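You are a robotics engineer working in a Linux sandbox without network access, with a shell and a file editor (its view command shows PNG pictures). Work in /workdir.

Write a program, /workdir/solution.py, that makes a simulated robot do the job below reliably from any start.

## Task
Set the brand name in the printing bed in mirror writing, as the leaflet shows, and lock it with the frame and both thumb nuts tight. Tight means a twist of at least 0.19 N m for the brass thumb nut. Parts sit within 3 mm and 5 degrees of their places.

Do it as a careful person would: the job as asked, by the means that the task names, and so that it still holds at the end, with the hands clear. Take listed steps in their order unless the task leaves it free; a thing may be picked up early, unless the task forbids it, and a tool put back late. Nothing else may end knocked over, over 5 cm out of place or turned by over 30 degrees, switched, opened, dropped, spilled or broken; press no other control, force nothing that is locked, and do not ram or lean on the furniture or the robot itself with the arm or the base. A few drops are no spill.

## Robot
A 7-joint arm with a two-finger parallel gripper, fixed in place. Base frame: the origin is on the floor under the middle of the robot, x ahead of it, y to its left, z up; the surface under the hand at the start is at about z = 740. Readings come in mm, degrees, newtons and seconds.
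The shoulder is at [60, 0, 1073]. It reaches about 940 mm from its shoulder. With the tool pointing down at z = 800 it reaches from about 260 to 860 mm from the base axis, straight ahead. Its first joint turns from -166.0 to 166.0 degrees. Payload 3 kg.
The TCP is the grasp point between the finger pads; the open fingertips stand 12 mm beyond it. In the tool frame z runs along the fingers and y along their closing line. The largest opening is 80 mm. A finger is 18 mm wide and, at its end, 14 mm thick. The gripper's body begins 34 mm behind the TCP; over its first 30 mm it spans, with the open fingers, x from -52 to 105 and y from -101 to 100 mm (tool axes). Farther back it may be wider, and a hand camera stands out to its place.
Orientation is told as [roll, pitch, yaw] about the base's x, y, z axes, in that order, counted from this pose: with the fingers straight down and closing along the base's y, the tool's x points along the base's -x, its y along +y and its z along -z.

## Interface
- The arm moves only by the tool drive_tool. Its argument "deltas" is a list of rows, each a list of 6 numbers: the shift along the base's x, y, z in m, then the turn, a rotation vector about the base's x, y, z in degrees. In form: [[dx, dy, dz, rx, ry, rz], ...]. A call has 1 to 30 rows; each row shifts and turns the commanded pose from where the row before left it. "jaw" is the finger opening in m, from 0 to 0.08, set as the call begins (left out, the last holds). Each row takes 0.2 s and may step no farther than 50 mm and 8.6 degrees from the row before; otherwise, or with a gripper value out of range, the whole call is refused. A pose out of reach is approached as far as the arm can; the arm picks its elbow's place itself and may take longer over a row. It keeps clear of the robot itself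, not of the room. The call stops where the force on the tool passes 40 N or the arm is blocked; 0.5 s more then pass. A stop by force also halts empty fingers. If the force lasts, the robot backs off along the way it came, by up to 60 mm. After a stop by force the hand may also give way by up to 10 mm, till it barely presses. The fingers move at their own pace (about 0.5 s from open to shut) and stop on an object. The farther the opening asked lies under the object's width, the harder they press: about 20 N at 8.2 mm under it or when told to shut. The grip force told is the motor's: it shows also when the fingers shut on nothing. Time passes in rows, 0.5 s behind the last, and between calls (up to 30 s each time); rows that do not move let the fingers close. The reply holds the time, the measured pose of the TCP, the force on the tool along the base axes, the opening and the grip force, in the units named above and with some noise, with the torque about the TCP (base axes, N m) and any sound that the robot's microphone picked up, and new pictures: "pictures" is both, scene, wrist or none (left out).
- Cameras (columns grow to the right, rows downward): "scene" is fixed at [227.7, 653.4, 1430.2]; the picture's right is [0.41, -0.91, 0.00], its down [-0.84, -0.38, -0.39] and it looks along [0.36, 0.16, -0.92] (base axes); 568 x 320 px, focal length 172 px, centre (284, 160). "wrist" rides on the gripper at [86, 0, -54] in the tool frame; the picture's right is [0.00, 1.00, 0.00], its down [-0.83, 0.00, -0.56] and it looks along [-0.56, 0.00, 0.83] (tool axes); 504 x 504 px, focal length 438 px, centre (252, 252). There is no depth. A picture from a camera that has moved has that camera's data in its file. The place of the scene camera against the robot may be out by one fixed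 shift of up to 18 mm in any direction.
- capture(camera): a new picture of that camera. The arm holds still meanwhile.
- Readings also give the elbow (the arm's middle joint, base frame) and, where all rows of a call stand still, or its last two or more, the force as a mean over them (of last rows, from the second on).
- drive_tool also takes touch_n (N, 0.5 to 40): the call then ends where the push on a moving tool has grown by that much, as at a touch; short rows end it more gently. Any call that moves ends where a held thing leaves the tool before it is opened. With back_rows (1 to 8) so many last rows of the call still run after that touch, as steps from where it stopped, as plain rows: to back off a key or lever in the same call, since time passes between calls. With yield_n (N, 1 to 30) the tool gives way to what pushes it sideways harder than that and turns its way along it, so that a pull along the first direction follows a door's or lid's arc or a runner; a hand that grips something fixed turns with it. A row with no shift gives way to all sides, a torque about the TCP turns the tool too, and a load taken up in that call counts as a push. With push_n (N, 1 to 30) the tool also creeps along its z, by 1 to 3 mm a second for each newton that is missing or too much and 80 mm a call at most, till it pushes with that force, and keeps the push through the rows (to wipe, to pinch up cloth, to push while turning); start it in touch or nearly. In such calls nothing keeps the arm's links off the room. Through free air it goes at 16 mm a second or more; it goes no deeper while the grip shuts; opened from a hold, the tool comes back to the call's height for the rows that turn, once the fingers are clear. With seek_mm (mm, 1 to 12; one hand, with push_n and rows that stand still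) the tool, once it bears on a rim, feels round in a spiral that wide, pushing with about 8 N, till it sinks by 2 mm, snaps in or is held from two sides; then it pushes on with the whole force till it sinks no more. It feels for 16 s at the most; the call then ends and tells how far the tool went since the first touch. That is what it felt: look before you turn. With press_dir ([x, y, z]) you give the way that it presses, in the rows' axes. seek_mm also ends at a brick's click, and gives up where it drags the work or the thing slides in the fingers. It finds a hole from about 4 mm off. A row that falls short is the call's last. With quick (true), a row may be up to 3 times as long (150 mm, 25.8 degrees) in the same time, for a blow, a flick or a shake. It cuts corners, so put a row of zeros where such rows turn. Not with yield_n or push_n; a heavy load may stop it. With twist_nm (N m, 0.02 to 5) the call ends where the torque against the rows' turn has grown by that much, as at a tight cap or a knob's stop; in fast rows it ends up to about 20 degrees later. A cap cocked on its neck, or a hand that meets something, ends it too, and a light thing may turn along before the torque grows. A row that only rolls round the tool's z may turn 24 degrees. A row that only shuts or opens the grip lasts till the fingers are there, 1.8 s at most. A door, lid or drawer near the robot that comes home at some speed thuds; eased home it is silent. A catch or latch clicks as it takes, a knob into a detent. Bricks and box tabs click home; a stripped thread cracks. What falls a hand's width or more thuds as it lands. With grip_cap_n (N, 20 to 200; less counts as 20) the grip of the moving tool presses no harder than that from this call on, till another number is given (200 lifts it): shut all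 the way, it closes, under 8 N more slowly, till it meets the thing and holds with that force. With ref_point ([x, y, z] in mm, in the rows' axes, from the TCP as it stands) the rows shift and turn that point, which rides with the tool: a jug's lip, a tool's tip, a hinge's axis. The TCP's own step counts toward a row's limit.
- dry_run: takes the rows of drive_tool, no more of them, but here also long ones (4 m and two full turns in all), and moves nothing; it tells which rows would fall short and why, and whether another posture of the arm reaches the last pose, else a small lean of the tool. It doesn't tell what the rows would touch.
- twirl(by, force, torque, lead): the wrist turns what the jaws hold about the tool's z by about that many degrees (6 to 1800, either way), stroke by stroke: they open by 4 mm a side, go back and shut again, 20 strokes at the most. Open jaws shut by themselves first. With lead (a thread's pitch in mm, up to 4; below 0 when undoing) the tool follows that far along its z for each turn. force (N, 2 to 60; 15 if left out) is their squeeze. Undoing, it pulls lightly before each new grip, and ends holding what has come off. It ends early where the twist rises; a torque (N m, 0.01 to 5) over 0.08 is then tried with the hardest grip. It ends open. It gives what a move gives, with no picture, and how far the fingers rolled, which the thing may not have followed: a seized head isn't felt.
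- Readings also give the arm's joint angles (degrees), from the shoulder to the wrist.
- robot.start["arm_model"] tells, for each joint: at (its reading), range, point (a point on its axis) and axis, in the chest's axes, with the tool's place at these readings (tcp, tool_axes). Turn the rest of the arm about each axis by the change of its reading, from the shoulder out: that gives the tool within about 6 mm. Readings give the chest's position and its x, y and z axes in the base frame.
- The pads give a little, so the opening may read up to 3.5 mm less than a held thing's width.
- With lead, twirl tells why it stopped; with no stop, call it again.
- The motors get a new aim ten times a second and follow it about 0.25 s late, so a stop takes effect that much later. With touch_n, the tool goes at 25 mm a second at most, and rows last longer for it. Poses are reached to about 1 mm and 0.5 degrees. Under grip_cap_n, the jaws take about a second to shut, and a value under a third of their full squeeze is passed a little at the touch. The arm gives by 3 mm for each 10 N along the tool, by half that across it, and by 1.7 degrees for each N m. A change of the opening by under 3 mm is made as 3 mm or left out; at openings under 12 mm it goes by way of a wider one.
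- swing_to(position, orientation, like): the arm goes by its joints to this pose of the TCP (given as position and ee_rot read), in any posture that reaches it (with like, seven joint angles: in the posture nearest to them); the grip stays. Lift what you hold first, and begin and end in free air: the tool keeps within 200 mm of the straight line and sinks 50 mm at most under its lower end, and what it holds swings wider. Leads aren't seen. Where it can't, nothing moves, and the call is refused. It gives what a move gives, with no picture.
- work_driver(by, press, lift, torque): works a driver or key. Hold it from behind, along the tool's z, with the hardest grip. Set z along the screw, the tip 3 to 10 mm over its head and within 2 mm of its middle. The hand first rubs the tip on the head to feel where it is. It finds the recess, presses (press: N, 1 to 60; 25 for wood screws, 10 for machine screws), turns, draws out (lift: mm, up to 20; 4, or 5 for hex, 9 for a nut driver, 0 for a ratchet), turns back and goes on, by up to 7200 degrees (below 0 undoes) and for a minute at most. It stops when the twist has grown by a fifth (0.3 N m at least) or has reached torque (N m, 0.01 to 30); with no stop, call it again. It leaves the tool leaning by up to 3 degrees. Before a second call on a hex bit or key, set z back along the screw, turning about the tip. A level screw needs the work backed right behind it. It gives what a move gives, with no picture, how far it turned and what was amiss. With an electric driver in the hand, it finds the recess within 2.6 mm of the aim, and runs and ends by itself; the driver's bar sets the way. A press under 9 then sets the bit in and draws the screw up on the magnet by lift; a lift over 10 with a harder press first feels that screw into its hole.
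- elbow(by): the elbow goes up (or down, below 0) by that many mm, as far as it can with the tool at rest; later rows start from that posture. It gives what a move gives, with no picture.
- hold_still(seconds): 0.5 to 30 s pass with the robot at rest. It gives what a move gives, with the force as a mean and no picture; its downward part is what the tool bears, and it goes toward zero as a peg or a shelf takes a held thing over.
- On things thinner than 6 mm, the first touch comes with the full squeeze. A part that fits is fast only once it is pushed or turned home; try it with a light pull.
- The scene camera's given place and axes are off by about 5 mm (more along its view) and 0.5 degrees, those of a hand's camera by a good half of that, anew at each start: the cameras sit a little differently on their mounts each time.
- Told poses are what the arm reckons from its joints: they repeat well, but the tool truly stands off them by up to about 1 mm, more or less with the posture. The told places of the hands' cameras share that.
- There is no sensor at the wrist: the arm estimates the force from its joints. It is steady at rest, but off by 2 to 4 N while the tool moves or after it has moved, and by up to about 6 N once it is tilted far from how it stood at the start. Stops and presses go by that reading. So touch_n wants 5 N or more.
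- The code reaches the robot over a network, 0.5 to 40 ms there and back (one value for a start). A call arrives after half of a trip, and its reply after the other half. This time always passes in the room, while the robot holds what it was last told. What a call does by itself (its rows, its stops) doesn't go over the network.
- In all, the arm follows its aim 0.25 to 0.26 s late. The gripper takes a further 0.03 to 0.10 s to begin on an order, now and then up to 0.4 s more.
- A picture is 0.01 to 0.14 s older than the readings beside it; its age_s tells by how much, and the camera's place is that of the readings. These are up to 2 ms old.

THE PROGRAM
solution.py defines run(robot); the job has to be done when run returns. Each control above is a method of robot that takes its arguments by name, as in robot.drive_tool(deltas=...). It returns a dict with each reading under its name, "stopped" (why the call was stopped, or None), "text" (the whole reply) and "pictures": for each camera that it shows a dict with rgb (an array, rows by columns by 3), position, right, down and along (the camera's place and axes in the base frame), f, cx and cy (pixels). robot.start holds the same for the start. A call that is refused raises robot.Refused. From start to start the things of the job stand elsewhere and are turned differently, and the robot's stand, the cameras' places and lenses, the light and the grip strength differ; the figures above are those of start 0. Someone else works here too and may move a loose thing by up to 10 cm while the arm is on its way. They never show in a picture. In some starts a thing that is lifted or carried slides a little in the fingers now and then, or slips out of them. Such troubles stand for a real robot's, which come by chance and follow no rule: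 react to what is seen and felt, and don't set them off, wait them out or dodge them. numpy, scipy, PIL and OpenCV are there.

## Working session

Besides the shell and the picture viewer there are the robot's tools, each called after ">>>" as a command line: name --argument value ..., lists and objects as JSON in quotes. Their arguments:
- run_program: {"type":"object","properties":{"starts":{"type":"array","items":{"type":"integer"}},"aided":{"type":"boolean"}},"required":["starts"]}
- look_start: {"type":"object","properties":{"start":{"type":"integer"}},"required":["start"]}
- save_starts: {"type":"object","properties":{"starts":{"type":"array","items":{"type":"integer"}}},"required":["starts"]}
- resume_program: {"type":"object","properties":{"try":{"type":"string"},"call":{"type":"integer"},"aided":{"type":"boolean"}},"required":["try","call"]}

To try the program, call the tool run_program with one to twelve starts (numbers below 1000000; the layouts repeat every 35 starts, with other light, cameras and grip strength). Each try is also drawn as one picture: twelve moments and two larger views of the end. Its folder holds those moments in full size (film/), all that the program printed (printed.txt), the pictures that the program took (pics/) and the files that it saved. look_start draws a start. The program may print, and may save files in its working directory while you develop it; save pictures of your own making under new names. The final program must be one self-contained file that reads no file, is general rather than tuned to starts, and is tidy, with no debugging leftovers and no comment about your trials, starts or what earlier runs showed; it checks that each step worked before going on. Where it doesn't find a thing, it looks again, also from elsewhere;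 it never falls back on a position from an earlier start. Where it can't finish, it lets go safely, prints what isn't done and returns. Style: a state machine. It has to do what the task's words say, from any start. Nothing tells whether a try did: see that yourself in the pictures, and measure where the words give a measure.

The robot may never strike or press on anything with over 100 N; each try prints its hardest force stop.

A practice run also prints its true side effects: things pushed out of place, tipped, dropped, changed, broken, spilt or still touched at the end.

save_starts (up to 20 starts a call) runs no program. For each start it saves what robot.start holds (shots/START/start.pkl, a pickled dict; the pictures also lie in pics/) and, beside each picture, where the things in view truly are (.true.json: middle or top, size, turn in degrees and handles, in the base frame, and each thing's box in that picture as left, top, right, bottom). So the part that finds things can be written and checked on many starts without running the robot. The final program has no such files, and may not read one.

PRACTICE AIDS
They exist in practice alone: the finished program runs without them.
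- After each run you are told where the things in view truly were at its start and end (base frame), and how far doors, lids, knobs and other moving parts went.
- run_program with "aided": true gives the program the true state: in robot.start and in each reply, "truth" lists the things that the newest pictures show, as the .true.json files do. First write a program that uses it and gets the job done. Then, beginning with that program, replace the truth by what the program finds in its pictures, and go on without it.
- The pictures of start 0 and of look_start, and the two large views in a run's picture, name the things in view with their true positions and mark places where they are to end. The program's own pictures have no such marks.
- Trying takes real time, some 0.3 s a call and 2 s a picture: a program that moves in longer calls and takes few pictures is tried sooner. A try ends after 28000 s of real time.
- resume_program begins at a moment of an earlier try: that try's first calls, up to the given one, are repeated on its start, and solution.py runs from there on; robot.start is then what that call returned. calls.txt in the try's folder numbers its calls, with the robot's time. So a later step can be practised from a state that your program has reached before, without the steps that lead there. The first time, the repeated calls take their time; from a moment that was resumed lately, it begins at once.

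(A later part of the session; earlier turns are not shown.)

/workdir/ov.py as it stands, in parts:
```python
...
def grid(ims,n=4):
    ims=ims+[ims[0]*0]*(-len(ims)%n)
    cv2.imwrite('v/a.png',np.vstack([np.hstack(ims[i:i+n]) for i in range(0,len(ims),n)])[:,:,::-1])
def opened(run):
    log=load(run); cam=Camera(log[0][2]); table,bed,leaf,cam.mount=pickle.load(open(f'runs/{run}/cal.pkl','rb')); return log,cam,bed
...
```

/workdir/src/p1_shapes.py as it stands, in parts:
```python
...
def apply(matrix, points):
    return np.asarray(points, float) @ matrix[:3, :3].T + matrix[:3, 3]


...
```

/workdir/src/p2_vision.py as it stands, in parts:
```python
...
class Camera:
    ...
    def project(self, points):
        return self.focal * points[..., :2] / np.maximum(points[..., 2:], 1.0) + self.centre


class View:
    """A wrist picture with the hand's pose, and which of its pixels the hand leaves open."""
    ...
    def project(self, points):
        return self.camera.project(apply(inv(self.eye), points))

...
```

```bash
cd /workdir; cat src/p2_vision.py src/p3_find.py
```

```text
# ---------------------------------------------------------------------------------------------
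# Pictures and fitting shapes to them
# ---------------------------------------------------------------------------------------------

FINGER_TIP, FINGER_HALF_WIDTH, FINGER_THICKNESS = 12.0, 9.0, 14.0

Fit = namedtuple("Fit", "pose matched shown")   # shares of the edges: matched, and in view


def hand_pose(reading):
    return pose(*reading["position"], *reading["ee_rot"][::-1])


def finger_boxes(opening, margin=0.0):
    """Each finger as its slim end and two steps of its thicker root."""
    steps = ((FINGER_THICKNESS, -FINGER_TIP, 8.0), (20.0, 8.0, 20.0), (27.0, 20.0, 34.0))
    return [box(FINGER_HALF_WIDTH + margin, thickness / 2 + margin, bottom, top,
                y=side * (opening + thickness) / 2)
            for side in (-1, 1) for thickness, bottom, top in steps]


class Camera:
    """The wrist camera; its mount is its pose in the hand frame."""

    def __init__(self, reading):
        picture = reading["pictures"]["wrist"]
        eye = np.eye(4)
        axes = np.array([picture["right"], picture["down"], picture["along"]], float).T
        eye[:3, :3] = Rotation.from_matrix(axes).as_matrix()
        eye[:3, 3] = picture["position"]
        self.told_mount = self.mount = inv(hand_pose(reading)) @ eye
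        self.focal = picture["f"]
        self.centre = np.array([picture["cx"], picture["cy"]]) - 0.5

    def project(self, points):
        return self.focal * points[..., :2] / np.maximum(points[..., 2:], 1.0) + self.centre


class View:
    """A wrist picture with the hand's pose, and which of its pixels the hand leaves open."""

    def __init__(self, reading, camera, held_corners=None):
        self.camera = camera
        self.hand = hand_pose(reading)
        self.rgb = cv2.GaussianBlur(reading["pictures"]["wrist"]["rgb"].astype(np.float32),
                                    (0, 0), 0.7)
        self.whole = np.zeros(self.rgb.shape[:2], np.uint8)
        self.whole[3:-3, 3:-3] = 1
        self.open = self.whole.copy()
        for finger in finger_boxes(reading["grip_width"], margin=2.0):
            self.cover(self.open, corners([finger + [[0, 0, -2], [0, 0, 0]]]))
        if held_corners is not None:
            self.cover(self.open, held_corners)

    def cover(self, mask, points_in_hand):
        pixels = self.camera.project(apply(inv(self.camera.mount), points_in_hand))
        cv2.fillConvexPoly(mask, cv2.convexHull(np.round(pixels).astype(np.int32)), 0)

    @property
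    def eye(self):
        return self.hand @ self.camera.mount

    def project(self, points):
        return self.camera.project(apply(inv(self.eye), points))

    def cast(self, pixels, z):
        """Where the rays of these pixels meet the level z."""
        flat = (np.asarray(pixels, float) - self.camera.centre) / self.camera.focal
        rays = np.concatenate([flat, np.ones_like(flat[..., :1])], -1) @ self.eye[:3, :3].T
        return self.eye[:3, 3] + rays * (z - self.eye[2, 3]) / np.minimum(rays[..., 2:], -0.05)

    def shows(self, points):
        return sample(self.open, self.project(points), cv2.INTER_NEAREST) > 0


def sample(image, pixels, how=cv2.INTER_LINEAR):
    """The image's values at these pixels; zero outside of it."""
    flat = np.asarray(pixels, np.float32).reshape(-1, 2)
    padded = np.zeros((len(flat) // 1024 + 1, 1024, 2), np.float32)
    padded.reshape(-1, 2)[:len(flat)] = np.clip(flat, -10, 10000)
    values = cv2.remap(image, padded, None, how).reshape(-1, *image.shape[2:])
    return values[:len(flat)].reshape(np.shape(pixels)[:-1] + image.shape[2:])


def projected_edges(view, shape, in_camera, mask):
    """The shape's edges that are in view: points, pixels, outward normals and colour steps."""
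    rows = shape.edges(inv(in_camera)[:3, 3])
    pixels = view.camera.project(apply(in_camera, rows[:, :3]))
    ahead = view.camera.project(apply(in_camera, rows[:, :3] + 0.1 * rows[:, 3:6])) - pixels
    normals = np.c_[-ahead[:, 1], ahead[:, 0]] / (norm(ahead, axis=1)[:, None] + 1e-9)
    shown = sample(mask, pixels, cv2.INTER_NEAREST) > 0
    return (rows[shown, :3], pixels[shown], normals[shown], rows[shown, 6:],
            shown.sum() / max(len(rows), 1))


def edge_strengths(view, pixels, normals, steps, offsets):
    """How plainly the picture shows each edge's colour step at these offsets along its normal."""
    along = np.c_[-normals[:, 1], normals[:, 0]]
    line = pixels[:, None] + offsets[None, :, None] * normals[:, None]
    change = sum(side * sample(view.rgb, line + (0.6 * side * normals + k * along)[:, None])
                 for side in (-1, 1) for k in (-1.2, 0, 1.2)) / 3.6
    return np.where(steps.any(1)[:, None], (change * steps[:, None]).sum(-1), norm(change, axis=-1))


def match_edges(view, shape, in_camera, radius, mask):
    """Seeks each edge point within the radius: points, found pixels, normals, and the counts."""
    points, pixels, normals, steps, shown = projected_edges(view, shape, in_camera, mask)
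    offsets = np.arange(-radius - 0.5, radius + 0.75, 0.5)
    strength = edge_strengths(view, pixels, normals, steps, offsets)
    before, here, after = strength[:, :-2], strength[:, 1:-1], strength[:, 2:]
    merit = np.where((here >= before) & (here > after) & (here > 2.5), np.sqrt(np.abs(here)), 0)
    best = np.argmax(merit * np.exp(-(offsets[1:-1] / radius) ** 2), 1)
    each = np.arange(len(best)), best
    found = merit[each] > 0
    bend = np.minimum(before[each] - 2 * here[each] + after[each], -1e-6)
    offset = offsets[1:-1][best] + 0.25 * (before[each] - after[each]) / bend
    targets = pixels + normals * offset[:, None]
    return points[found], targets[found], normals[found], len(points), shown


def align(views, shape, placing, spread, radii, held=False, start=None):
    """Adjusts the numbers that placing(numbers, view) turns into the shape's pose in the camera.

    spread is how far each number may be expected from zero. Gives the numbers, the share of the
    edges in view that the pictures bear out, and the largest share of edges in any view.
    """
    spread = np.asarray(spread, float)
    numbers = np.zeros(len(spread)) if start is None else np.array(start, float)
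    free = np.flatnonzero(spread)

    def misses(values):
        return np.concatenate([
            ((view.camera.project(apply(placing(values, view), points)) - targets) * normals).sum(1)
            for view, (points, targets, normals, _, _) in zip(views, matches)])

    for radius in radii:
        matches = [match_edges(view, shape, placing(numbers, view), radius,
                               view.whole if held else view.open) for view in views]
        miss = misses(numbers)
        slopes = np.array([(misses(numbers + 0.01 * unit) - miss) / 0.01
                           for unit in np.eye(len(spread))[free]]).T
        step = np.zeros(len(free))
        for scale in (radius / 2, radius / 3, radius / 4, radius / 5, radius / 5):
            weights = 0.3 / (1 + ((miss + slopes @ step) / scale) ** 2)
            step = -np.linalg.solve(
                slopes.T @ (slopes * weights[:, None]) + np.diag(spread[free] ** -2),
                slopes.T @ (weights * miss) + numbers[free] / spread[free] ** 2)
        numbers[free] += step
    sought = sum(match[3] for match in matches)
    matched = (np.abs(misses(numbers)) < 1.0).sum() / max(sought, 1)
    return numbers, matched, max(match[4] for match in matches)


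def fit(views, shape, guess, spread, radii=(8, 5, 3, 2, 2)):
    """Refines a thing's pose; spread is the doubt about its shift and turn, in its own axes."""
    numbers, matched, shown = align(
        views, shape, lambda step, view: inv(view.eye) @ guess @ nudge(step), spread, radii)
    return Fit(guess @ nudge(numbers), matched, shown)


def fit_held(view, shape, guess, spread):
    """Refines the pose of a held thing; the pose and the spread are in the hand frame."""
    numbers, matched, shown = align(
        [view], shape, lambda step, _: inv(view.camera.mount) @ nudge(step) @ guess, spread,
        (16, 10, 6, 4, 2, 2), held=True)
    return Fit(nudge(numbers) @ guess, matched, shown)


def calibrate(views, bed, height_spread):
    """Refines the camera's mount together with the bed's pose, from views of several sides."""
    camera = views[0].camera
    start = np.r_[np.zeros(6), step_between(camera.told_mount, camera.mount)]

    def placing(numbers, view):
        return inv(view.hand @ camera.told_mount @ nudge(numbers[6:])) @ bed @ nudge(numbers[:6])

    spread = (6, 6, height_spread, 0, 0, 2, 3, 3, 5, 0.3, 0.3, 0.3)
    numbers, matched, shown = align(views, BED, placing, spread, (12, 8, 5, 3, 2, 2), start=start)
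    camera.mount = camera.told_mount @ nudge(numbers[6:])
    return Fit(bed @ nudge(numbers[:6]), matched, shown)


def edge_score(views, shape, guess, slack):
    """How well the pictures show the shape's edges within slack pixels of a rough pose."""
    scores = [[0.0] * 20]
    for view in views:
        _, pixels, normals, steps, _ = projected_edges(view, shape, inv(view.eye) @ guess, view.open)
        strength = edge_strengths(view, pixels, normals, steps, np.arange(-slack, slack + 0.5))
        scores.append(np.clip(strength.max(1) / 10.0, 0, 1))
    return np.concatenate(scores).mean()


def blobs(mask, least):
    """The pixels of each connected patch of the mask that has at least so many."""
    count, labels, stats, _ = cv2.connectedComponentsWithStats(mask.astype(np.uint8))
    return [np.argwhere(labels == k)[:, ::-1] for k in range(1, count) if stats[k, 4] >= least]


def whole_blobs(mask, view, least):
    """Those blobs that are cut off neither by the picture's border nor by the hand."""
    inner = cv2.erode(view.open, np.ones((3, 3)))
    return [pixels for pixels in blobs(mask & (view.open > 0), least)
            if inner[pixels[:, 1], pixels[:, 0]].all()]


# ---------------------------------------------------------------------------------------------
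# Finding things
# ---------------------------------------------------------------------------------------------

def find_bed(view, table):
    """The bed, found by its yellow strip, or None."""
    red, green, blue = view.rgb.transpose(2, 0, 1)
    yellow = (green - blue > 0.35 * green + 15) & (green > 0.75 * red) & (green < 1.15 * red)
    fits = []
    for pixels in blobs(yellow & (view.open > 0), 60):
        points = view.cast(pixels, table + BED_TOP)[:, :2].astype(np.float32)
        (x, y), sides, angle = cv2.minAreaRect(points)
        if abs(max(sides) - STRIP_LENGTH) > 15 or min(sides) > 25:
            continue
        for turn in (0, 180):
            strip = pose(x, y, table, angle + turn + (90 if sides[0] < sides[1] else 0))
            guess = strip @ pose(y=BED_WIDTH / 2 + min(sides) / 2 - STRIP_WIDTH)
            fits.append(fit([view], BED, guess, (8, 8, 4, 0, 0, 3), (12, 8, 5, 3, 2, 2)))
    fits = [found for found in fits if found.matched > 0.6 and found.shown > 0.5]
    return max(fits, key=lambda found: found.matched).pose if fits else None


def find_leaflet(view, bed):
    """The leaflet's sheet, which leans back somewhere behind the bed, or None."""
    def sheet(x, y, yaw):
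        return bed @ pose(x, y, 4.0, yaw, roll=90.0 - LEAFLET_LEAN)

    def score(place):
        return edge_score([view], LEAFLET, sheet(*place), 4)

    rows = sorted(itertools.product([0], range(150, 360, 7), range(-20, 21, 2)), key=score)
    places = sorted(((x, y, yaw) for _, y, yaw in rows[-6:] for x in range(-180, 181, 8)),
                    key=lambda place: score((place[0], place[1] + place[0] * np.tan(
                        np.radians(place[2])), place[2])))
    fits = [fit([view], LEAFLET, sheet(x, y + x * np.tan(np.radians(yaw)), yaw),
                (10, 3, 10, 0.5, 3, 2), (10, 6, 4, 2, 2)) for x, y, yaw in places[-5:]]
    best = max(fits, key=lambda found: found.matched)
    return best.pose if best.matched > 0.55 else None


PATCH = np.stack(np.meshgrid(*[np.arange(-22.0, 23.0)] * 2), -1)


def unit_pattern(patch):
    pattern = cv2.GaussianBlur(patch.astype(np.float32), (0, 0), 1.0).ravel()
    return (pattern - pattern.mean()) / (norm(pattern - pattern.mean()) + 1e-9)


def glyph_templates():
    """Each letter at each turn, about its centroid: (letter, yaw, centroid) and the patterns."""
    keys, patterns = [], []
    for letter, loops in GLYPHS.items():
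        drawing = np.zeros((400, 400), np.uint8)
        cv2.fillPoly(drawing, [np.int32(np.array(loop) * 10 + 200) for loop in loops], 1)
        centroid = np.argwhere(drawing).mean(0)[::-1] / 10 - 20
        for yaw in range(0, 180 if letter in SYMMETRIC else 360, 6):
            points = PATCH @ pose(yaw=yaw)[:2, :2] + centroid
            keys.append((letter, yaw, centroid))
            patterns.append(unit_pattern(sample(drawing, points * 10 + 200)))
    return keys, np.array(patterns)


GLYPH_KEYS, GLYPH_PATTERNS = glyph_templates()


def find_blocks(view, table):
    """The upright letter blocks in the view, as (letter, fit)."""
    red = view.rgb @ np.float32([1, -2, 1]) > 0.2 * view.rgb.sum(-1) + 5
    face = (BODY_TOP + GLYPH_TOP) / 2
    found = []
    for pixels in whole_blobs(red, view, 50):
        points = view.cast(pixels, table + face)
        if not 22 < max(cv2.minAreaRect(points[:, :2].astype(np.float32))[1]) < 45:
            continue
        alone = np.zeros(red.shape, np.float32)
        alone[pixels[:, 1], pixels[:, 0]] = 1
        middle = points.mean(0)
        patch = sample(alone, view.project(middle + np.dstack([PATCH, 0 * PATCH[..., 0]])))
        likeness = GLYPH_PATTERNS @ unit_pattern(patch)
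        if likeness.max() > 0.7:
            letter, yaw, centroid = GLYPH_KEYS[np.argmax(likeness)]
            guess = pose(*middle[:2], table, yaw) @ pose(*-centroid)
            found.append((letter, fit([view], SHAPES[letter], guess, (3, 3, 0.3, 0, 0, 5),
                                      (5, 3, 2, 2))))
    return [(letter, best) for letter, best in found if best.matched > 0.5 and best.shown > 0.7]


def dark_holes(view, z):
    """Small dark spots on a plain ground at about this level, as (point, colour of the ground)."""
    middle = view.cast(view.camera.centre, z)
    steps = np.arange(-320.0, 321.0)
    points = middle + np.dstack([*np.meshgrid(steps, steps), np.zeros((len(steps),) * 2)])
    pixels = view.project(points).astype(np.float32)
    level = cv2.remap(view.rgb, pixels, None, cv2.INTER_LINEAR)
    radius = norm(PATCH[12:-12, 12:-12], axis=-1)
    core, ring = radius < 2.5, (radius > 6) & (radius < 9.5)
    grey = level.mean(-1)
    depth = 1 - (cv2.filter2D(grey, -1, core / core.sum()) + 8) / (
        cv2.erode(grey, ring.astype(np.uint8)) + 8)
    ground = cv2.filter2D(level, -1, ring / ring.sum())
    peaks = (depth > 0.15) & (depth == cv2.dilate(depth, np.ones((13, 13))))
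    return [(point, colour) for point, colour in zip(points[peaks], ground[peaks])
            if view.shows(point)]


def brassy(colour):
    red, green, blue = colour
    return green - blue > 0.08 * green + 10 and green > 0.6 * red


def find_nuts(view, z):
    """The nuts that lie flat on this level."""
    fits = [fit([view], NUT, pose(*point[:2], z), (3, 3, 0.3, 0, 0, 0), (5, 3, 2, 2))
            for point, colour in dark_holes(view, z + NUT_HEIGHT - 1) if brassy(colour)]
    return [found for found in fits if found.matched > 0.6 and found.shown > 0.7]


def find_frame(views, table):
    """The frame, found by its two holes; it may lie flat, askew or on something."""
    level = table + 15
    holes = []
    for point, _ in itertools.chain(*(dark_holes(view, level) for view in views)):
        if all(norm(point - other) > 4 for other in holes):
            holes.append(point)
    guesses = []
    for first, second in itertools.combinations(holes, 2):
        if abs(norm(second - first) - 2 * STUD_X) < 15:
            yaw = np.degrees(np.arctan2(*(second - first)[1::-1]))
            guesses += [pose(*(first + second) / 2, yaw, 0, roll) @ pose(z=-FRAME_THICKNESS)
                        for roll in (-30, -15, 0, 15, 30)]
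    guesses.sort(key=lambda guess: -edge_score(views, SHAPES["frame"], guess, 5))
    fits = [fit(views, SHAPES["frame"], guess, (8, 8, 10, 12, 4, 3), (10, 8, 6, 4, 3, 2, 2))
            for guess in guesses[:5]]
    return max(fits, key=lambda found: found.matched, default=None)


def clutter_votes(view, known):
    """How much each pixel speaks for an unknown thing; known holds (shape, pose) of the others."""
    told = view.open.copy()
    for shape, place in known:
        for part in shape.boxes:
            view.cover(told, apply(inv(view.hand) @ place, corners([part + [[-5], [5]]])))
    votes = np.float32(-0.7) * (view.open > told)
    if told.mean() > 0.25:
        shade = np.log(view.rgb + 10)
        shade -= np.median(shade[told > 0], axis=0)
        light = shade.mean(-1)
        plain = (norm(shade - light[..., None], axis=-1) < 0.15) & (light > -0.8)
        votes[plain & (told > 0)] = -100
        for pixels in whole_blobs(~plain & (told > 0), view, 20):
            votes[pixels[:, 1], pixels[:, 0]] = 1
    return votes
```

```bash
cd /workdir; cat src/p5_scene.py; cat dbg/log.py; cat resume.py ov.py lg.py
```

```text
# ---------------------------------------------------------------------------------------------
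# What stands on the table, and room for the hand
# ---------------------------------------------------------------------------------------------

HAND_BOXES = [box(46, 101, 34, 100, x=6), box(34, 24, 34, 100, x=-74),
              box(52, 52, 100, 160), box(75, 75, 160, 290)]


def filled(boxes, spacing=(5.0, 5.0, 10.0)):
    """A grid of points through each of the boxes."""
    grids = [np.meshgrid(*(np.linspace(a, b, int(np.ceil((b - a) / step)) + 1)
                           for a, b, step in zip(low, high, spacing))) for low, high in boxes]
    return np.vstack([np.stack(grid, -1).reshape(-1, 3) for grid in grids])


def gap(boxes, place, points, enough=30.0):
    """The least distance from the points to the boxes at this pose, up to what is enough."""
    local = apply(inv(place), points)
    local = local[((local > np.min(boxes, (0, 1)) - enough)
                   & (local < np.max(boxes, (0, 1)) + enough)).all(1)]
    return min(norm(np.maximum(np.maximum(low - local, local - high), 0), axis=1).min(initial=enough)
               for low, high in boxes)


def lowest(boxes, place):
    return apply(place, corners(boxes))[:, 2].min()


class Scene:
    """The poses of the known things, and the space that other things may take up."""

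    LEVELS = np.arange(4.0, 125.0, 10.0)

    def __init__(self, table):
        self.table = table
        self.bed = self.leaflet = None
        self.loose = {}             # parts, in the base frame
        self.seated = {}            # parts, in the bed's frame
        self.area = np.empty((0, 2))    # points that are known to be on the table
        self.cells = self.votes = None
        self.clutter = np.empty((0, 3))

    def things(self, without=None):
        things = [(BED, self.bed), (LEAFLET, self.leaflet)]
        things += [(SHAPES[name], place) for name, place in self.loose.items() if name != without]
        things += [(SHAPES[name], self.bed @ place) for name, place in self.seated.items()]
        return [(shape, place) for shape, place in things if place is not None]

    def known_points(self, without=None):
        return np.vstack([np.empty((0, 3))] + [apply(place, filled(shape.boxes))
                                               for shape, place in self.things(without)])

    def carve(self, view):
        """Narrows down the space of the unknown things by one more view."""
        if self.cells is None:
            steps = np.arange(-700.0, 701.0, 5.0)
            grid = np.meshgrid(steps, self.LEVELS, steps, indexing="xy")
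            self.cells = self.bed[:3, 3] + np.stack([grid[0], grid[2], grid[1]], -1)
            self.votes = np.zeros(self.cells.shape[:-1])
        feet = np.vstack([apply(place, corners(shape.boxes)) for shape, place in self.things()])
        self.area = np.vstack([self.area, feet[feet[:, 2] < self.table + 10, :2]])
        votes = clutter_votes(view, self.things())
        self.votes += [sample(votes, view.project(level), cv2.INTER_NEAREST) for level in self.cells]
        taken = self.votes > 1.2
        for under, over in zip(taken, taken[1:]):
            over &= cv2.dilate(under.astype(np.uint8), np.ones((3, 3))) > 0
        self.clutter = self.cells[taken]

    def room(self, hand, points):
        """The room that the hand's body has at this pose."""
        return min(gap(HAND_BOXES, hand, points), lowest(HAND_BOXES, hand) - self.table)


# ---------------------------------------------------------------------------------------------
# Planning grasps and ways
# ---------------------------------------------------------------------------------------------

# The hand's pose in the part's frame, the width gripped, how much deeper the fingers should get
# if they can, and whether the part can be set into the bed with this grasp.
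Grasp = namedtuple("Grasp", "hand width sink sets")

JAW_PLAY = 12.0                 # how much wider than a part the fingers open
CARRY_HEIGHT = 52.0             # over the table: above any loose part and the letters in the bed
HOVER = 70.0


def grasps_of(name):
    """The grasps of a part, each with its cost."""
    pitches = (0, -10, 10, -20, 20, -30, 30, -38, 38, 45)
    if name in BRAND:
        aside = max(0.0, FINGER_HALF_WIDTH + 2.5 - WIDTH[name] / 2)
        for flip in (0, 180) if name in SYMMETRIC else (0,):
            for yaw in (180, 0):
                hand = pose(yaw=flip) @ pose(-aside, 0, 27, yaw)
                yield Grasp(hand, BODY_LENGTH, 0, True), 0 if yaw else 4
        for yaw, pitch in itertools.product(range(0, 360, 90), pitches):
            width = WIDTH[name] if yaw % 180 else BODY_LENGTH
            yield Grasp(pose(0, 0, 27, yaw, pitch), width, 0, False), 20 + abs(pitch) / 4 + yaw % 180 / 30
    elif name in NUTS:
        for yaw, pitch in itertools.product(range(0, 360, 20), pitches):
            tips = FINGER_TIP * np.cos(np.radians(pitch)) + FINGER_HALF_WIDTH * abs(np.sin(np.radians(pitch)))
            yield (Grasp(pose(0, 0, tips + 2, yaw, pitch), 2 * NUT_RADIUS, 0, not pitch),
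                   20 + abs(pitch) / 4 if pitch else 0)
    else:
        rail = (FRAME_WIDTH - WINDOW_WIDTH) / 2
        for yaw, x in itertools.product((0, 180), (-16, -28, 0, 14)):
            hand = pose(yaw=yaw) @ pose(x, 0, FINGER_TIP + 1)
            yield Grasp(hand, FRAME_WIDTH, 4, True), abs(x + 16) / 5
        for yaw, x, side, pitch, roll in itertools.product(
                (0, 180), (0, -25, 25, -50, 50), (-1, 1), (0, -12, 12), (0, -8, 8, -16, 16)):
            tips = pose(x, side * (FRAME_WIDTH - rail) / 2, 1, yaw, pitch, roll)
            yield (Grasp(tips @ pose(z=FINGER_TIP), rail, 5, False),
                   20 + abs(x) / 8 + abs(pitch) / 4 + abs(roll) / 8)


def seats_of(name):
    """The poses in the bed's frame that a part may end in."""
    if name in BRAND:
        index = BRAND.index(name)
        spare = POCKET_LENGTH - sum(WIDTH.values())
        x = (POCKET_LENGTH / 2 - sum(WIDTH[letter] for letter in BRAND[:index]) - WIDTH[name] / 2
             - spare * (0.2 + 0.075 * index))
        return [pose(x, 0, POCKET_FLOOR, yaw) for yaw in ((0, 180) if name in SYMMETRIC else (0,))]
    if name in NUTS:
        x = STUD_X if name == NUTS[0] else -STUD_X
        return [pose(x, 0, NUT_SEAT, yaw) for yaw in range(0, 360, 20)]
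    return [pose(0, 0, FRAME_SEAT, yaw) for yaw in (0, 180)]


class Planner:
    def __init__(self, arm, scene):
        self.arm, self.scene = arm, scene

    def seat_for(self, name, held):
        """The seat that the part can be set into, held like this, or None; best mid-range."""
        seats = [seat for seat in seats_of(name)
                 if self.arm.reaches(self.scene.bed @ seat @ inv(held), spare_roll=20)]
        return max(seats, default=None,
                   key=lambda seat: self.arm.spare_roll(self.scene.bed @ seat @ inv(held)))

    def ranked_grasps(self, name, place, setting_only=False):
        """The grasps that reach the part at this pose, as (cost, grasp), the best first."""
        known, ranked = self.scene.known_points(without=name), []
        for grasp, cost in sorted(grasps_of(name), key=lambda each: each[1]):
            hand = place @ grasp.hand
            fingers = finger_boxes(grasp.width + JAW_PLAY)
            if (ranked and cost > min(ranked)[0] + 8 or setting_only and not grasp.sets
                    or not self.arm.reaches(hand) or lowest(fingers, hand) < self.scene.table - 1.5
                    or grasp.sets and self.seat_for(name, inv(grasp.hand)) is None):
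                continue
            for points, weight in ((known, 1.0), (self.scene.clutter, 0.4)):
                tight_body = max(0.0, 1 - self.scene.room(hand, points) / 10)
                tight_fingers = max(0.0, 1 - gap(fingers, hand, points) / 4)
                cost += weight * (200 * tight_body ** 2 + 50 * tight_fingers ** 2)
            cost += tilt_of(hand) / 4 + max(0.0, 15 - self.arm.spare_reach(hand)) / 2
            cost += norm(turn_between(self.arm.aim, hand)) / 100
            ranked.append((cost, len(ranked), grasp))
        return [(cost, grasp) for cost, _, grasp in sorted(ranked) if cost < 150]

    def free_place(self, name, held, opening):
        """A clear place among the other things, where the held part can be taken afresh."""
        scene = self.scene
        points = np.vstack([scene.known_points(without=name), scene.clutter])
        area = cv2.convexHull(scene.area.astype(np.float32))
        now = self.arm.aim @ held
        places = [scene.bed @ pose(x, y, 0, yaw) for x in range(-400, 401, 20)
                  for y in range(-240, 241, 20) for yaw in range(0, 360, 45)]
        places.sort(key=lambda place: apart(place, now) + 0.5 * norm(turn_between(now, place)))
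        boxes = SHAPES[name].boxes
        for place in places:
            hand = place @ inv(held)
            outline = apply(place, corners(boxes))[:, :2]
            if (self.arm.reaches(hand, 10) and self.arm.reaches(raised(place, 25), 30, -90)
                    and all(cv2.pointPolygonTest(area, point, False) >= 0 for point in outline)
                    and gap(boxes, place, points) > 18 and scene.room(hand, points) > 10
                    and gap(finger_boxes(opening), hand, points) > 8
                    and any(cost < 10 for cost, _ in self.ranked_grasps(name, place, True)[:1])):
                return place
        return None

    def way(self, goal, opening, load):
        """Poses up, across at the least clear height, and down; load is (shape, pose in hand)."""
        arm, scene = self.arm, self.scene
        points = np.vstack([scene.known_points(), scene.clutter])
        fingers = finger_boxes(opening)

        def clear(hand):
            bulks = [(fingers, hand)] + [(shape.boxes, hand @ held) for shape, held in load]
            return (arm.spare_reach(hand) > 2 and scene.room(hand, points) > 12
                    and all(lowest(*bulk) > scene.table + CARRY_HEIGHT - 3
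                            and gap(*bulk, points) > 5 for bulk in bulks))

        def drawn_in(hand, by):
            return nudge([*(-by * pose(yaw=arm.bearing(hand[:3, 3]))[:3, 0]), 0, 0, 0]) @ hand

        for lift, inward in sorted(itertools.product(range(0, 300, 15), (0, 60, 130)),
                                   key=lambda each: each[0] + each[1] / 2):
            height = min(arm.aim[2, 3], goal[2, 3]) + lift
            first, last = (raised(end, max(0.0, height - end[2, 3])) for end in (arm.aim, goal))
            stops = [first, drawn_in(first, inward), drawn_in(last, inward), last]
            across = [hand for leg in zip(stops, stops[1:]) for hand in arm.line(*leg, 20, 7.5)]
            if all(clear(hand) for hand in across):
                stops = [arm.aim, *stops, goal]
                return [hand for leg in zip(stops, stops[1:]) for hand in arm.line(*leg)]
        return None




import pickle as _pickle, time as _time, traceback as _tb, builtins as _b, functools as _ft
_STATES={}
def say(*a):
    with open('say.txt','a') as f: _b.print(f'[{len(ROBOT.log)-1}]',*a,file=f)
def _p(M):
    return '('+' '.join('%.1f'%v for v in M[:3,3])+' | '+' '.join('%.1f'%v for v in Rotation.from_matrix(M[:3,:3]).as_euler('xyz',degrees=True))+')'
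class _Logged:
    def __init__(s,robot):
        s._r=robot; s.start=robot.start; s.Refused=robot.Refused; s.log=[('start',{},s._strip(robot.start))]
    def _strip(s,r):
        r=dict(r); r['pictures']={k:{**v,'rgb':None} for k,v in r.get('pictures',{}).items()}; return r
    def __getattr__(s,name):
        def call(**kw):
            r=getattr(s._r,name)(**kw); s.log.append((name,kw,s._strip(r)))
            if name not in ('drive_tool',): say('   ',name,kw,r['text'].replace('\n',' / ')[:700])
            elif r['stopped'] or 'sound' in r['text']: say('    stop:',(r['stopped'] or '')[:110],r['position'],r['force'],r['grip_width'],[l for l in r['text'].split('\n') if 'sound' in l])
            return r
        return call
def _wrap_state(n):
    f=getattr(Job,n)
    def g(self):
        global JOB; JOB=self
        _STATES[len(ROBOT.log)-1,n]=_pickle.dumps(({k:v for k,v in vars(self).items() if k not in ('robot','arm','scene','planner','camera','grasp')},self.grasp and tuple(self.grasp),{k:v for k,v in vars(self.scene).items() if k not in ('cells','votes')},self.camera.told_mount,self.camera.mount,{k:v for k,v in vars(self.arm).items() if k not in ('robot','reading')}))
        say(n.upper(),self.part or '', 't=%.0f'%self.arm.reading['t'])
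        try: r=f(self)
        except Exception as e: say('  !!',type(e).__name__,e); raise
        if n=='locate' and r is State.PICK: say('    grasp',_p(self.grasp.hand),self.grasp[1:],'at',_p(inv(self.scene.bed)@self.scene.loose[self.part]))
        if n=='pick': say('    width',self.arm.opening,'force',self.arm.reading['grip_force'],self.arm.reading['force'])
        if n=='set': say('    short %.1f'%getattr(self,'short',0))
        if n=='survey': say('    loose',list(self.scene.loose))
        return r
    setattr(Job,n,g)
for _s in State:
    if _s.name not in ('DONE','CHOOSE'): _wrap_state(_s.name.lower())
_LAST=[]
_rh=Job.refit_held
def _refit_held(self,view):
    old=self.held; _rh(self,view); m=_fh(view,SHAPES[self.part],self.held,(.01,)*6); say('    held',_p(self.held),'change',_p(self.held@inv(old)),'m%.2f s%.2f'%m[1:])
Job.refit_held=_refit_held
_fh=fit_held
def fit_held(view,shape,guess,*a):
    r=_fh(view,shape,guess,*a); _LAST[:]=[r]; return r
_rb=Job.refit_bed
def _refit_bed(self,view):
    old=self.scene.bed; r=_rb(self,view); say('    bed change',_p(inv(old)@r)); return r
Job.refit_bed=_refit_bed
_run=globals().get('run')
def run(robot):
    global ROBOT
    ROBOT=r=_Logged(robot); t=_time.time()
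    try: (globals().get('experiment') or _run)(r)
    finally:
        _pickle.dump(r.log,open('log.pkl','wb')); print('real',round(_time.time()-t),'cpu',round(_time.process_time()),'calls',len(r.log))
        _pickle.dump(_STATES,open('states.pkl','wb'))
        if 'JOB' in globals(): _pickle.dump((JOB.scene.table,JOB.scene.bed,JOB.scene.leaflet,JOB.camera.mount),open('cal.pkl','wb'))
# python3 resume.py RUN CALL [state] : builds solution.py that goes on from that state
import pickle,sys,base64,os,zlib
run,call=sys.argv[1],int(sys.argv[2]); S=pickle.load(open(f'runs/{run}/states.pkl','rb'))
keys=[k for k in S if k[0]==call and (len(sys.argv)<4 or k[1]==sys.argv[3])]; k=keys[0]; print(k)
import numpy as np
from PIL import Image
start=pickle.load(open(f'runs/{run}/log.pkl','rb'))[0][2]
open('dbg/_resume.py','w').write(f'''
def experiment(robot):
    import base64,zlib
    job_vars,grasp,scene_vars,told,mount,arm_vars=_pickle.loads(zlib.decompress(base64.b64decode({base64.b64encode(zlib.compress(S[k]))!r})))
    now=robot.start; robot.start=_pickle.loads(base64.b64decode({base64.b64encode(pickle.dumps(start))!r}))
    job=Job(robot); robot.start=job.arm.reading=now
    vars(job).update(job_vars); job.grasp=grasp and Grasp(*grasp); vars(job.scene).update(scene_vars); vars(job.arm).update(arm_vars)
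    job.camera.told_mount,job.camera.mount=told,mount
    globals().get('tweak',lambda j:0)(job)
    job.run(State.{(sys.argv[4] if len(sys.argv)>4 else k[1]).upper()})
''')
os.system('./build.sh _resume')
from data import *
import sys
def draw(view,items,scale=2,crop=None):
    im=cv2.resize(np.clip(view.rgb,0,255).astype(np.uint8),None,fx=scale,fy=scale,interpolation=cv2.INTER_CUBIC)
    for shape,P,c in items:
        _,px,_,_,_=projected_edges(view,shape,inv(view.eye)@P,view.whole)
        for u in px: cv2.circle(im,tuple(int(v) for v in (u+0.5)*scale),1,c,-1)
    if crop: im=im[crop[1]*scale:crop[3]*scale,crop[0]*scale:crop[2]*scale]
    return im[::-1,::-1].copy()
def grid(ims,n=4):
    ims=ims+[ims[0]*0]*(-len(ims)%n)
    cv2.imwrite('v/a.png',np.vstack([np.hstack(ims[i:i+n]) for i in range(0,len(ims),n)])[:,:,::-1])
def opened(run):
    log=load(run); cam=Camera(log[0][2]); table,bed,leaf,cam.mount=pickle.load(open(f'runs/{run}/cal.pkl','rb')); return log,cam,bed
def helds(run):
    out={}; part=None
    for l in open(f'runs/{run}/say.txt'):
        m=re.match(r'\[(\d+)\] [A-Z_]+ (.*) t=',l)
        if m: part=m[2]
        m=re.match(r'\[(\d+)\] +held \(([^)]*)\)',l)
        if m: v=[float(x) for x in m[2].replace('|','').split()]; out[int(m[1])]=(part,pose(*v[:3],*v[:2:-1]))
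    return out
if __name__=='__main__':
    run=sys.argv[1]; log,cam,bed=opened(run); H=helds(run); ims=[]
    for i in map(int,sys.argv[2:]):
        v=View(log[i][2],cam)
        ims.append(draw(v,[(SHAPES[H[i][0]],v.hand@H[i][1],(0,255,255))],2,(120,230,384,504)) if i in H and H[i][0]!='frame' else cv2.resize(draw(v,[(SHAPES[H[i][0]],v.hand@H[i][1],(0,255,255))] if i in H else [],2),(528,548),interpolation=cv2.INTER_AREA)); cv2.putText(ims[-1],str(i),(5,20),0,.7,(255,0,0),2)
    grid(ims,3)
import pickle,sys,numpy as np
from main import *
run=sys.argv[1]; log=pickle.load(open(f'runs/{run}/log.pkl','rb'))
try: table,bed,leaf,mount=pickle.load(open(f'runs/{run}/cal.pkl','rb'))
except Exception: bed=np.eye(4)
def p(M): return '('+' '.join('%.1f'%v for v in M[:3,3])+' | '+' '.join('%.1f'%v for v in Rotation.from_matrix(M[:3,:3]).as_euler('xyz',degrees=True))+')'
for a in sys.argv[2:]:
    lo,hi=(map(int,a.split('-')) if '-' in a else (int(a),int(a)))
    for i in range(lo,hi+1):
        n,kw,r=log[i]; D=np.array(kw.get('deltas',[[0]*6])); s=D.sum(0)
        print(i,f"t{r['t']:.1f}",len(D),'d',(bed[:3,:3].T@s[:3]*1000).round(1),s[3:].round(1),{k:v for k,v in kw.items() if k!='deltas'},p(inv(bed)@hand_pose(r)),'F',(bed[:3,:3].T@r['force']).round(1),'M',(bed[:3,:3].T@r['moment']).round(2),'w',r['grip_width'],'STOP' if r['stopped'] else '',[round(x) for x in r['joint angles']] if len(sys.argv)<0 else '')
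        ex=[l for l in r['text'].split('\n') if ':' not in l[:45] or l.split(':')[0] not in r]
        if ex: print('     ',str(ex)[:400])
```

```bash
cd /workdir; python3 lg.py 014_start11 168-198; python3 ov.py 014_start11 174 175 190 191 184 198; ls runs/014_start11 runs/014_start11/film
```

```text
168 t338.7 3 d [ 0.2  0.3 70. ] [ 0. -0. -0.] {'pictures': 'wrist'} (15.2 0.4 103.4 | 0.5 -0.1 179.8) F [ 1.3 -0.3 -0.3] M [0.13 0.13 0.16] w 67.6  
169 t343.3 20 d [278.2  81.8 110.1] [  -8.7    1.  -106.9] {'jaw': 0.08, 'pictures': 'wrist'} (293.0 83.2 213.7 | 0.1 10.0 73.2) F [ 0.6  2.5 -0.6] M [-0.24  0.1   0.22] w 79.5  
170 t346.0 9 d [   8.4   25.8 -129.8] [ 4.  -9.1 -8. ] {'jaw': 0.037, 'pictures': 'wrist'} (301.4 108.6 83.5 | 0.3 -0.2 65.0) F [ 1.6 -0.  -1. ] M [-0.06  0.29  0.1 ] w 37.4  
171 t346.8 1 d [ 0.6  0.6 -9.7] [-0.2  0.  -0. ] {} (301.3 109.5 73.3 | 0.3 -0.1 65.0) F [ 1.8  0.6 -1.1] M [-0.03  0.27  0.2 ] w 37.4  
172 t350.3 15 d [  0.4  -0.2 -59.7] [-0.2 -0.  -0. ] {'touch_n': 7.0} (302.4 109.8 13.9 | -0.1 0.0 65.0) F [ 0.5  1.5 -1.6] M [-0.01  0.16  0.2 ] w 37.4  
173 t351.2 1 d [0. 0. 0.] [0. 0. 0.] {'jaw': 0.0} (302.3 109.8 13.7 | -0.1 0.0 65.0) F [ 0.8  1.3 -1.7] M [-0.03  0.18  0.2 ] w 23.8  
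174 t352.7 5 d [ 0.  0. 57.] [ 0.  0. -0.] {'pictures': 'wrist'} (301.8 110.0 70.1 | -0.1 0.0 65.0) F [ 1.3  0.7 -1.6] M [-0.08  0.21 -0.01] w 23.8  
175 t356.3 13 d [-169.  -114.8   -2.1] [ 4.1 -3.8 55. ] {'pictures': 'wrist'} (133.3 -5.5 67.6 | 0.1 -5.8 119.8) F [-0.1  1.6 -1.5] M [-0.01  0.07 -0.08] w 23.8  
176 t357.9 3 d [  0.4  -0.4 -11.7] [-1.3  0.4 -0.1] {'touch_n': 7.0} (133.0 -5.3 55.9 | 0.0 -4.3 119.8) F [ 0.6  1.5 -0.4] M [-0.11  0.18  0.15] w 23.8  
177 t358.6 1 d [ 0.3 -0.1  0.2] [ 0. -0.  0.] {} (133.1 -5.3 56.0 | 0.0 -4.3 119.7) F [ 0.6  1.3 -0.5] M [-0.12  0.18  0.14] w 23.8  
178 t359.3 1 d [ 0.2 -0.1  0.1] [ 0.  -0.   0.1] {} (134.2 -5.6 56.9 | 0.0 -4.4 119.7) F [ 0.2  1.3 -1. ] M [-0.17  0.13  0.08] w 23.8  
179 t360.0 1 d [-0.3 -0.  -0.3] [-0.   0.   0.1] {} (133.3 -5.5 55.9 | 0.0 -4.3 119.8) F [ 0.4  1.2 -0.7] M [-0.13  0.13  0.11] w 23.8  
180 t360.7 1 d [ 0.2 -0.1  0.2] [ 0. -0.  0.] {} (133.7 -5.5 56.3 | 0.0 -4.3 119.7) F [ 0.4  1.2 -0.7] M [-0.14  0.11  0.09] w 23.8  
181 t362.0 5 d [  0.    0.  -16.5] [ 0.  0. -0.] {'touch_n': 7.0} (133.1 -5.9 50.8 | 0.0 -4.4 119.8) F [1.5 1.3 0. ] M [-0.28  0.21  0.07] w 23.8 STOP 
182 t394.2 1 d [0. 0. 0.] [0 0 0] {'by': 1800, 'torque': 0.32, 'lead': 1.0} (131.5 -6.4 49.5 | -0.7 -4.2 129.4) F [ 0.7  1.8 -1.3] M [-0.12  0.35  0.  ] w 0.0 STOP 
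183 t395.1 1 d [0. 0. 0.] [0. 0. 0.] {'jaw': 0.037} (131.5 -6.4 49.5 | -0.7 -4.2 129.4) F [ 0.9  1.9 -1.4] M [-0.11  0.35  0.  ] w 37.1  
184 t396.2 3 d [ 2.6 -4.5 69.8] [-0. -0. -0.] {'pictures': 'wrist'} (135.0 -11.1 119.5 | -0.7 -4.3 129.4) F [ 0.3  1.7 -1.7] M [-0.2   0.15 -0.08] w 37.1  
185 t399.0 10 d [ -96.4 -112.3   94.5] [-12.8   5.9 -32.4] {'jaw': 0.08, 'pictures': 'wrist'} (38.4 -122.9 213.6 | 0.0 10.0 97.2) F [ 0.4  1.3 -0.1] M [-0.06  0.17  0.12] w 80.0  
186 t401.8 9 d [  -2.9   26.7 -129.8] [  7.2  -6.9 -12.1] {'jaw': 0.037, 'pictures': 'wrist'} (35.2 -96.4 84.2 | 0.1 -0.2 84.9) F [0.6 0.3 0.2] M [-0.09  0.11  0.2 ] w 37.1  
187 t402.5 1 d [  0.1   0.3 -10.1] [-0.1  0.   0. ] {} (35.2 -96.5 74.3 | 0.1 -0.1 84.9) F [ 1.1 -0.   0.1] M [-0.13  0.21  0.3 ] w 37.1  
188 t406.3 16 d [  0.1   0.2 -60.1] [-0.1  0.   0. ] {'touch_n': 7.0} (35.5 -96.1 13.1 | 0.1 -0.1 84.9) F [ 1.7 -0.  -1.1] M [-0.04  0.21  0.07] w 37.1  
189 t407.2 1 d [0. 0. 0.] [0. 0. 0.] {'jaw': 0.0} (35.5 -96.1 13.0 | 0.1 -0.1 84.9) F [ 1.6 -0.2 -1.2] M [-0.03  0.18  0.07] w 24.1  
190 t408.7 5 d [ 0.  0. 57.] [-0. -0.  0.] {'pictures': 'wrist'} (35.3 -96.7 70.2 | 0.1 -0.1 84.9) F [ 1.7  0.3 -1.5] M [ 0.06  0.35 -0.05] w 24.1  
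191 t412.9 16 d [-159.7   94.5   -2.5] [ 5.6 -1.4 75.1] {'pictures': 'wrist'} (-124.1 -2.0 67.7 | -0.5 -6.3 159.9) F [ 0.8  0.3 -0.1] M [-0.06  0.23 -0.06] w 24.1  
192 t414.6 4 d [  0.8  -0.1 -12.6] [-0.2  0.2  0. ] {'touch_n': 7.0} (-123.4 -2.1 55.1 | 0.0 -6.1 159.8) F [-0.1 -0.5  0.1] M [0.08 0.11 0.14] w 24.1  
193 t415.3 1 d [ 0.  0. -0.] [0.  0.  0.1] {} (-123.3 -2.2 55.0 | 0.0 -6.1 160.4) F [ 0.2 -0.5  0. ] M [0.07 0.16 0.11] w 24.1  
194 t416.0 1 d [-0.   0.1  0. ] [ 0.   0.  -0.2] {} (-123.4 -2.1 54.8 | 0.0 -6.1 159.8) F [ 0.1 -0.5 -0.7] M [0.09 0.15 0.09] w 24.1  
195 t417.3 5 d [  0.    0.  -16.4] [-0. -0.  0.] {'touch_n': 7.0} (-123.6 -1.7 50.5 | 0.0 -6.1 159.8) F [ 1.1 -0.6 -0.9] M [0.04 0.25 0.05] w 24.1 STOP 
196 t439.0 1 d [0. 0. 0.] [0 0 0] {'by': 1800, 'torque': 0.32, 'lead': 1.0} (-125.0 -2.2 48.0 | 1.1 -5.7 149.7) F [ 0.6  0.6 -1.1] M [0.04 0.23 0.13] w 5.2 STOP 
197 t440.0 1 d [0. 0. 0.] [0. 0. 0.] {'jaw': 0.037} (-125.0 -2.2 48.0 | 1.1 -5.7 149.7) F [ 0.8  0.6 -1.1] M [0.03 0.24 0.13] w 37.4  
198 t441.1 3 d [ 6.7 -2.4 69.6] [-0.  0. -0.] {'pictures': 'wrist'} (-118.0 -5.2 118.1 | 1.1 -5.8 149.7) F [ 1.2  1.9 -1.2] M [-0.18  0.29  0.02] w 37.4  
runs/014_start11:
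cal.pkl
calls.txt
film
film.png
log.pkl
pics
printed.txt
say.txt
solution.py
states.pkl

runs/014_start11/film:
00_0s.png
01_27s.png
02_47s.png
03_76s.png
04_100s.png
05_120s.png
06_154s.png
07_182s.png
08_236s.png
09_295s.png
10_346s.png
11_445s.png
```

View /workdir/v/a.png

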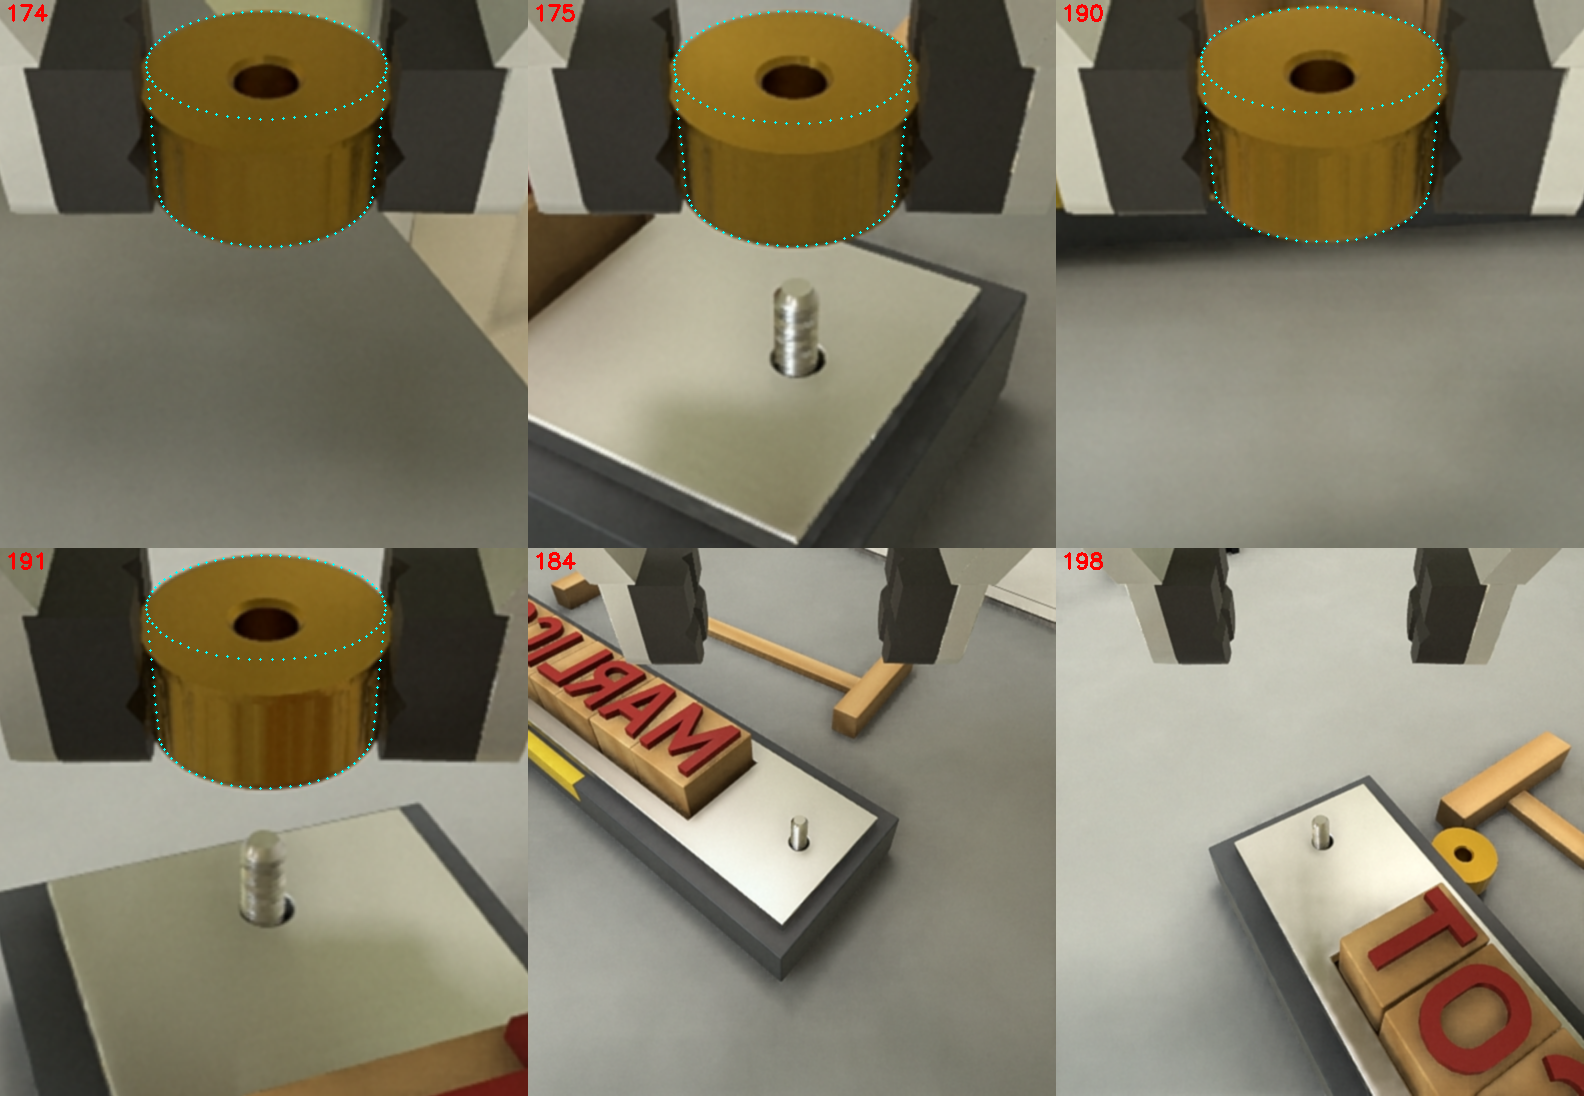

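```bash
cd /workdir; cat data.py; cat > t_nut.py <<'E'
from ov import *
log,cam,bed=opened('014_start11')
import json,glob
for i in (169,170):
    print([ (t['name'],t.get('middle'),t.get('size')) for t in log[i][2].get('truth',{}).get('things',log[i][2].get('truth')) if 'nut' in t['name']] if isinstance(log[i][2].get('truth'),dict) else [t for t in log[i][2]['truth'] if 'nut' in str(t)])
print(bed)
ims=[]
for i,c in ((170,None),(174,(150,330,354,504)),(191,(150,330,354,504))):
    v=View(log[i][2],cam)
    im=cv2.resize(np.clip(log[i][2]['pictures']['wrist']['rgb'],0,255).astype(np.uint8),None,fx=4,fy=4,interpolation=cv2.INTER_CUBIC)
    if c is None:
        u=v.project(apply(bed,[301.7,108.6,7])).astype(int); c=(u[0]-102,u[1]-87,u[0]+102,u[1]+87)
    im=im[c[1]*4:c[3]*4,c[0]*4:c[2]*4]
    ims.append(np.clip((im[::-1,::-1].astype(float)-20)*1.6,0,255).astype(np.uint8) if i!=170 else im[::-1,::-1])
grid(ims,2)
E
python3 t_nut.py
```

```text
from main import *
import pickle,glob,os,re
def load(run):
    log=pickle.load(open(f'runs/{run}/log.pkl','rb'))
    files=sorted(glob.glob(f'runs/{run}/pics/*_wrist.png')); rs=[r for n,kw,r in log if 'wrist' in r['pictures']]
    for r,f in zip(rs[::-1],files[::-1]): r['pictures']['wrist']['rgb']=cv2.imread(f)[:,:,::-1].copy()
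    return log
def truths(log):
    T=[]
    for n,kw,r in log:
        for t in r.get('truth',[]):
            if not any(u['name']==t['name'] and u['centre']==t['centre'] for u in T): T.append(t)
    return T
SURVEYS=sorted(os.path.basename(p) for p in glob.glob('runs/01[01]_start*'))
def survey(run):
    fn=f'v/{run}.pkl'
    log=load(run); cam=Camera(log[0][2])
    pics=[r for n,kw,r in log[1:] if 'wrist' in r['pictures']]
    V=[View(r,cam) for r in pics]
    if os.path.exists(fn): bed,leaf,cam.mount=pickle.load(open(fn,'rb'))
    else:
        bed=find_bed(V[-17],740.); leaf=find_leaflet(V[-16],bed)
        touch=[r for n,kw,r in log if 'touch_n' in kw][0]; 
        bed=calibrate(V[-15:-12],bed,4).pose; bed[2,3]=touch['position'][2]-34
        bed=calibrate(V[-15:-10],bed,0).pose
        pickle.dump((bed,leaf,cam.mount),open(fn,'wb'))
    class R: start=log[0][2]
    return dict(views=V[-10:],all=V,bed=bed,leaflet=leaf,table=bed[2,3],truth=truths(log),arm=Arm(R),camera=cam)
def scene_of(d):
    sc=Scene(d['table']); sc.bed=d['bed']; sc.leaflet=d['leaflet']; best={}; nuts=[]
    for v in d['views']:
        for l,f in find_blocks(v,sc.table):
            if l not in best or f.matched>best[l].matched: best[l]=f
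        for f in find_nuts(v,sc.table):
            if all(apart(f.pose,n)>10 for n in nuts): nuts.append(f.pose)
    sc.loose={l:f.pose for l,f in best.items()}; sc.loose.update(zip(NUTS,nuts)); sc.loose['frame']=find_frame(d['views'],sc.table).pose
    for v in d['views']+d['all'][-15:-12]: sc.carve(v)
    return sc
[{'name': 'brass thumb nut', 'centre': [351.0, 372.0, 747.0], 'size': [25.0, 25.0, 14.0], 'yaw': 99.0, 'tilt': 0, 'foot_top_z': [740.0, 754.0]}, {'name': 'brass thumb nut', 'centre': [685.0, 329.0, 747.0], 'size': [25.0, 25.0, 14.0], 'yaw': -122.0, 'tilt': 0, 'foot_top_z': [740.0, 754.0]}]
[{'name': 'brass thumb nut', 'centre': [351.0, 372.0, 747.0], 'size': [25.0, 25.0, 14.0], 'yaw': 99.0, 'tilt': 0, 'foot_top_z': [740.0, 754.0]}, {'name': 'brass thumb nut', 'centre': [685.0, 329.0, 747.0], 'size': [25.0, 25.0, 14.0], 'yaw': -122.0, 'tilt': 0, 'foot_top_z': [740.0, 754.0]}]
[[ 7.07470465e-01  7.06742910e-01  0.00000000e+00  3.94294914e+02]
 [-7.06742910e-01  7.07470465e-01  0.00000000e+00  4.65663104e+02]
 [ 0.00000000e+00  0.00000000e+00  1.00000000e+00  7.40600000e+02]
 [ 0.00000000e+00  0.00000000e+00  0.00000000e+00  1.00000000e+00]]
```

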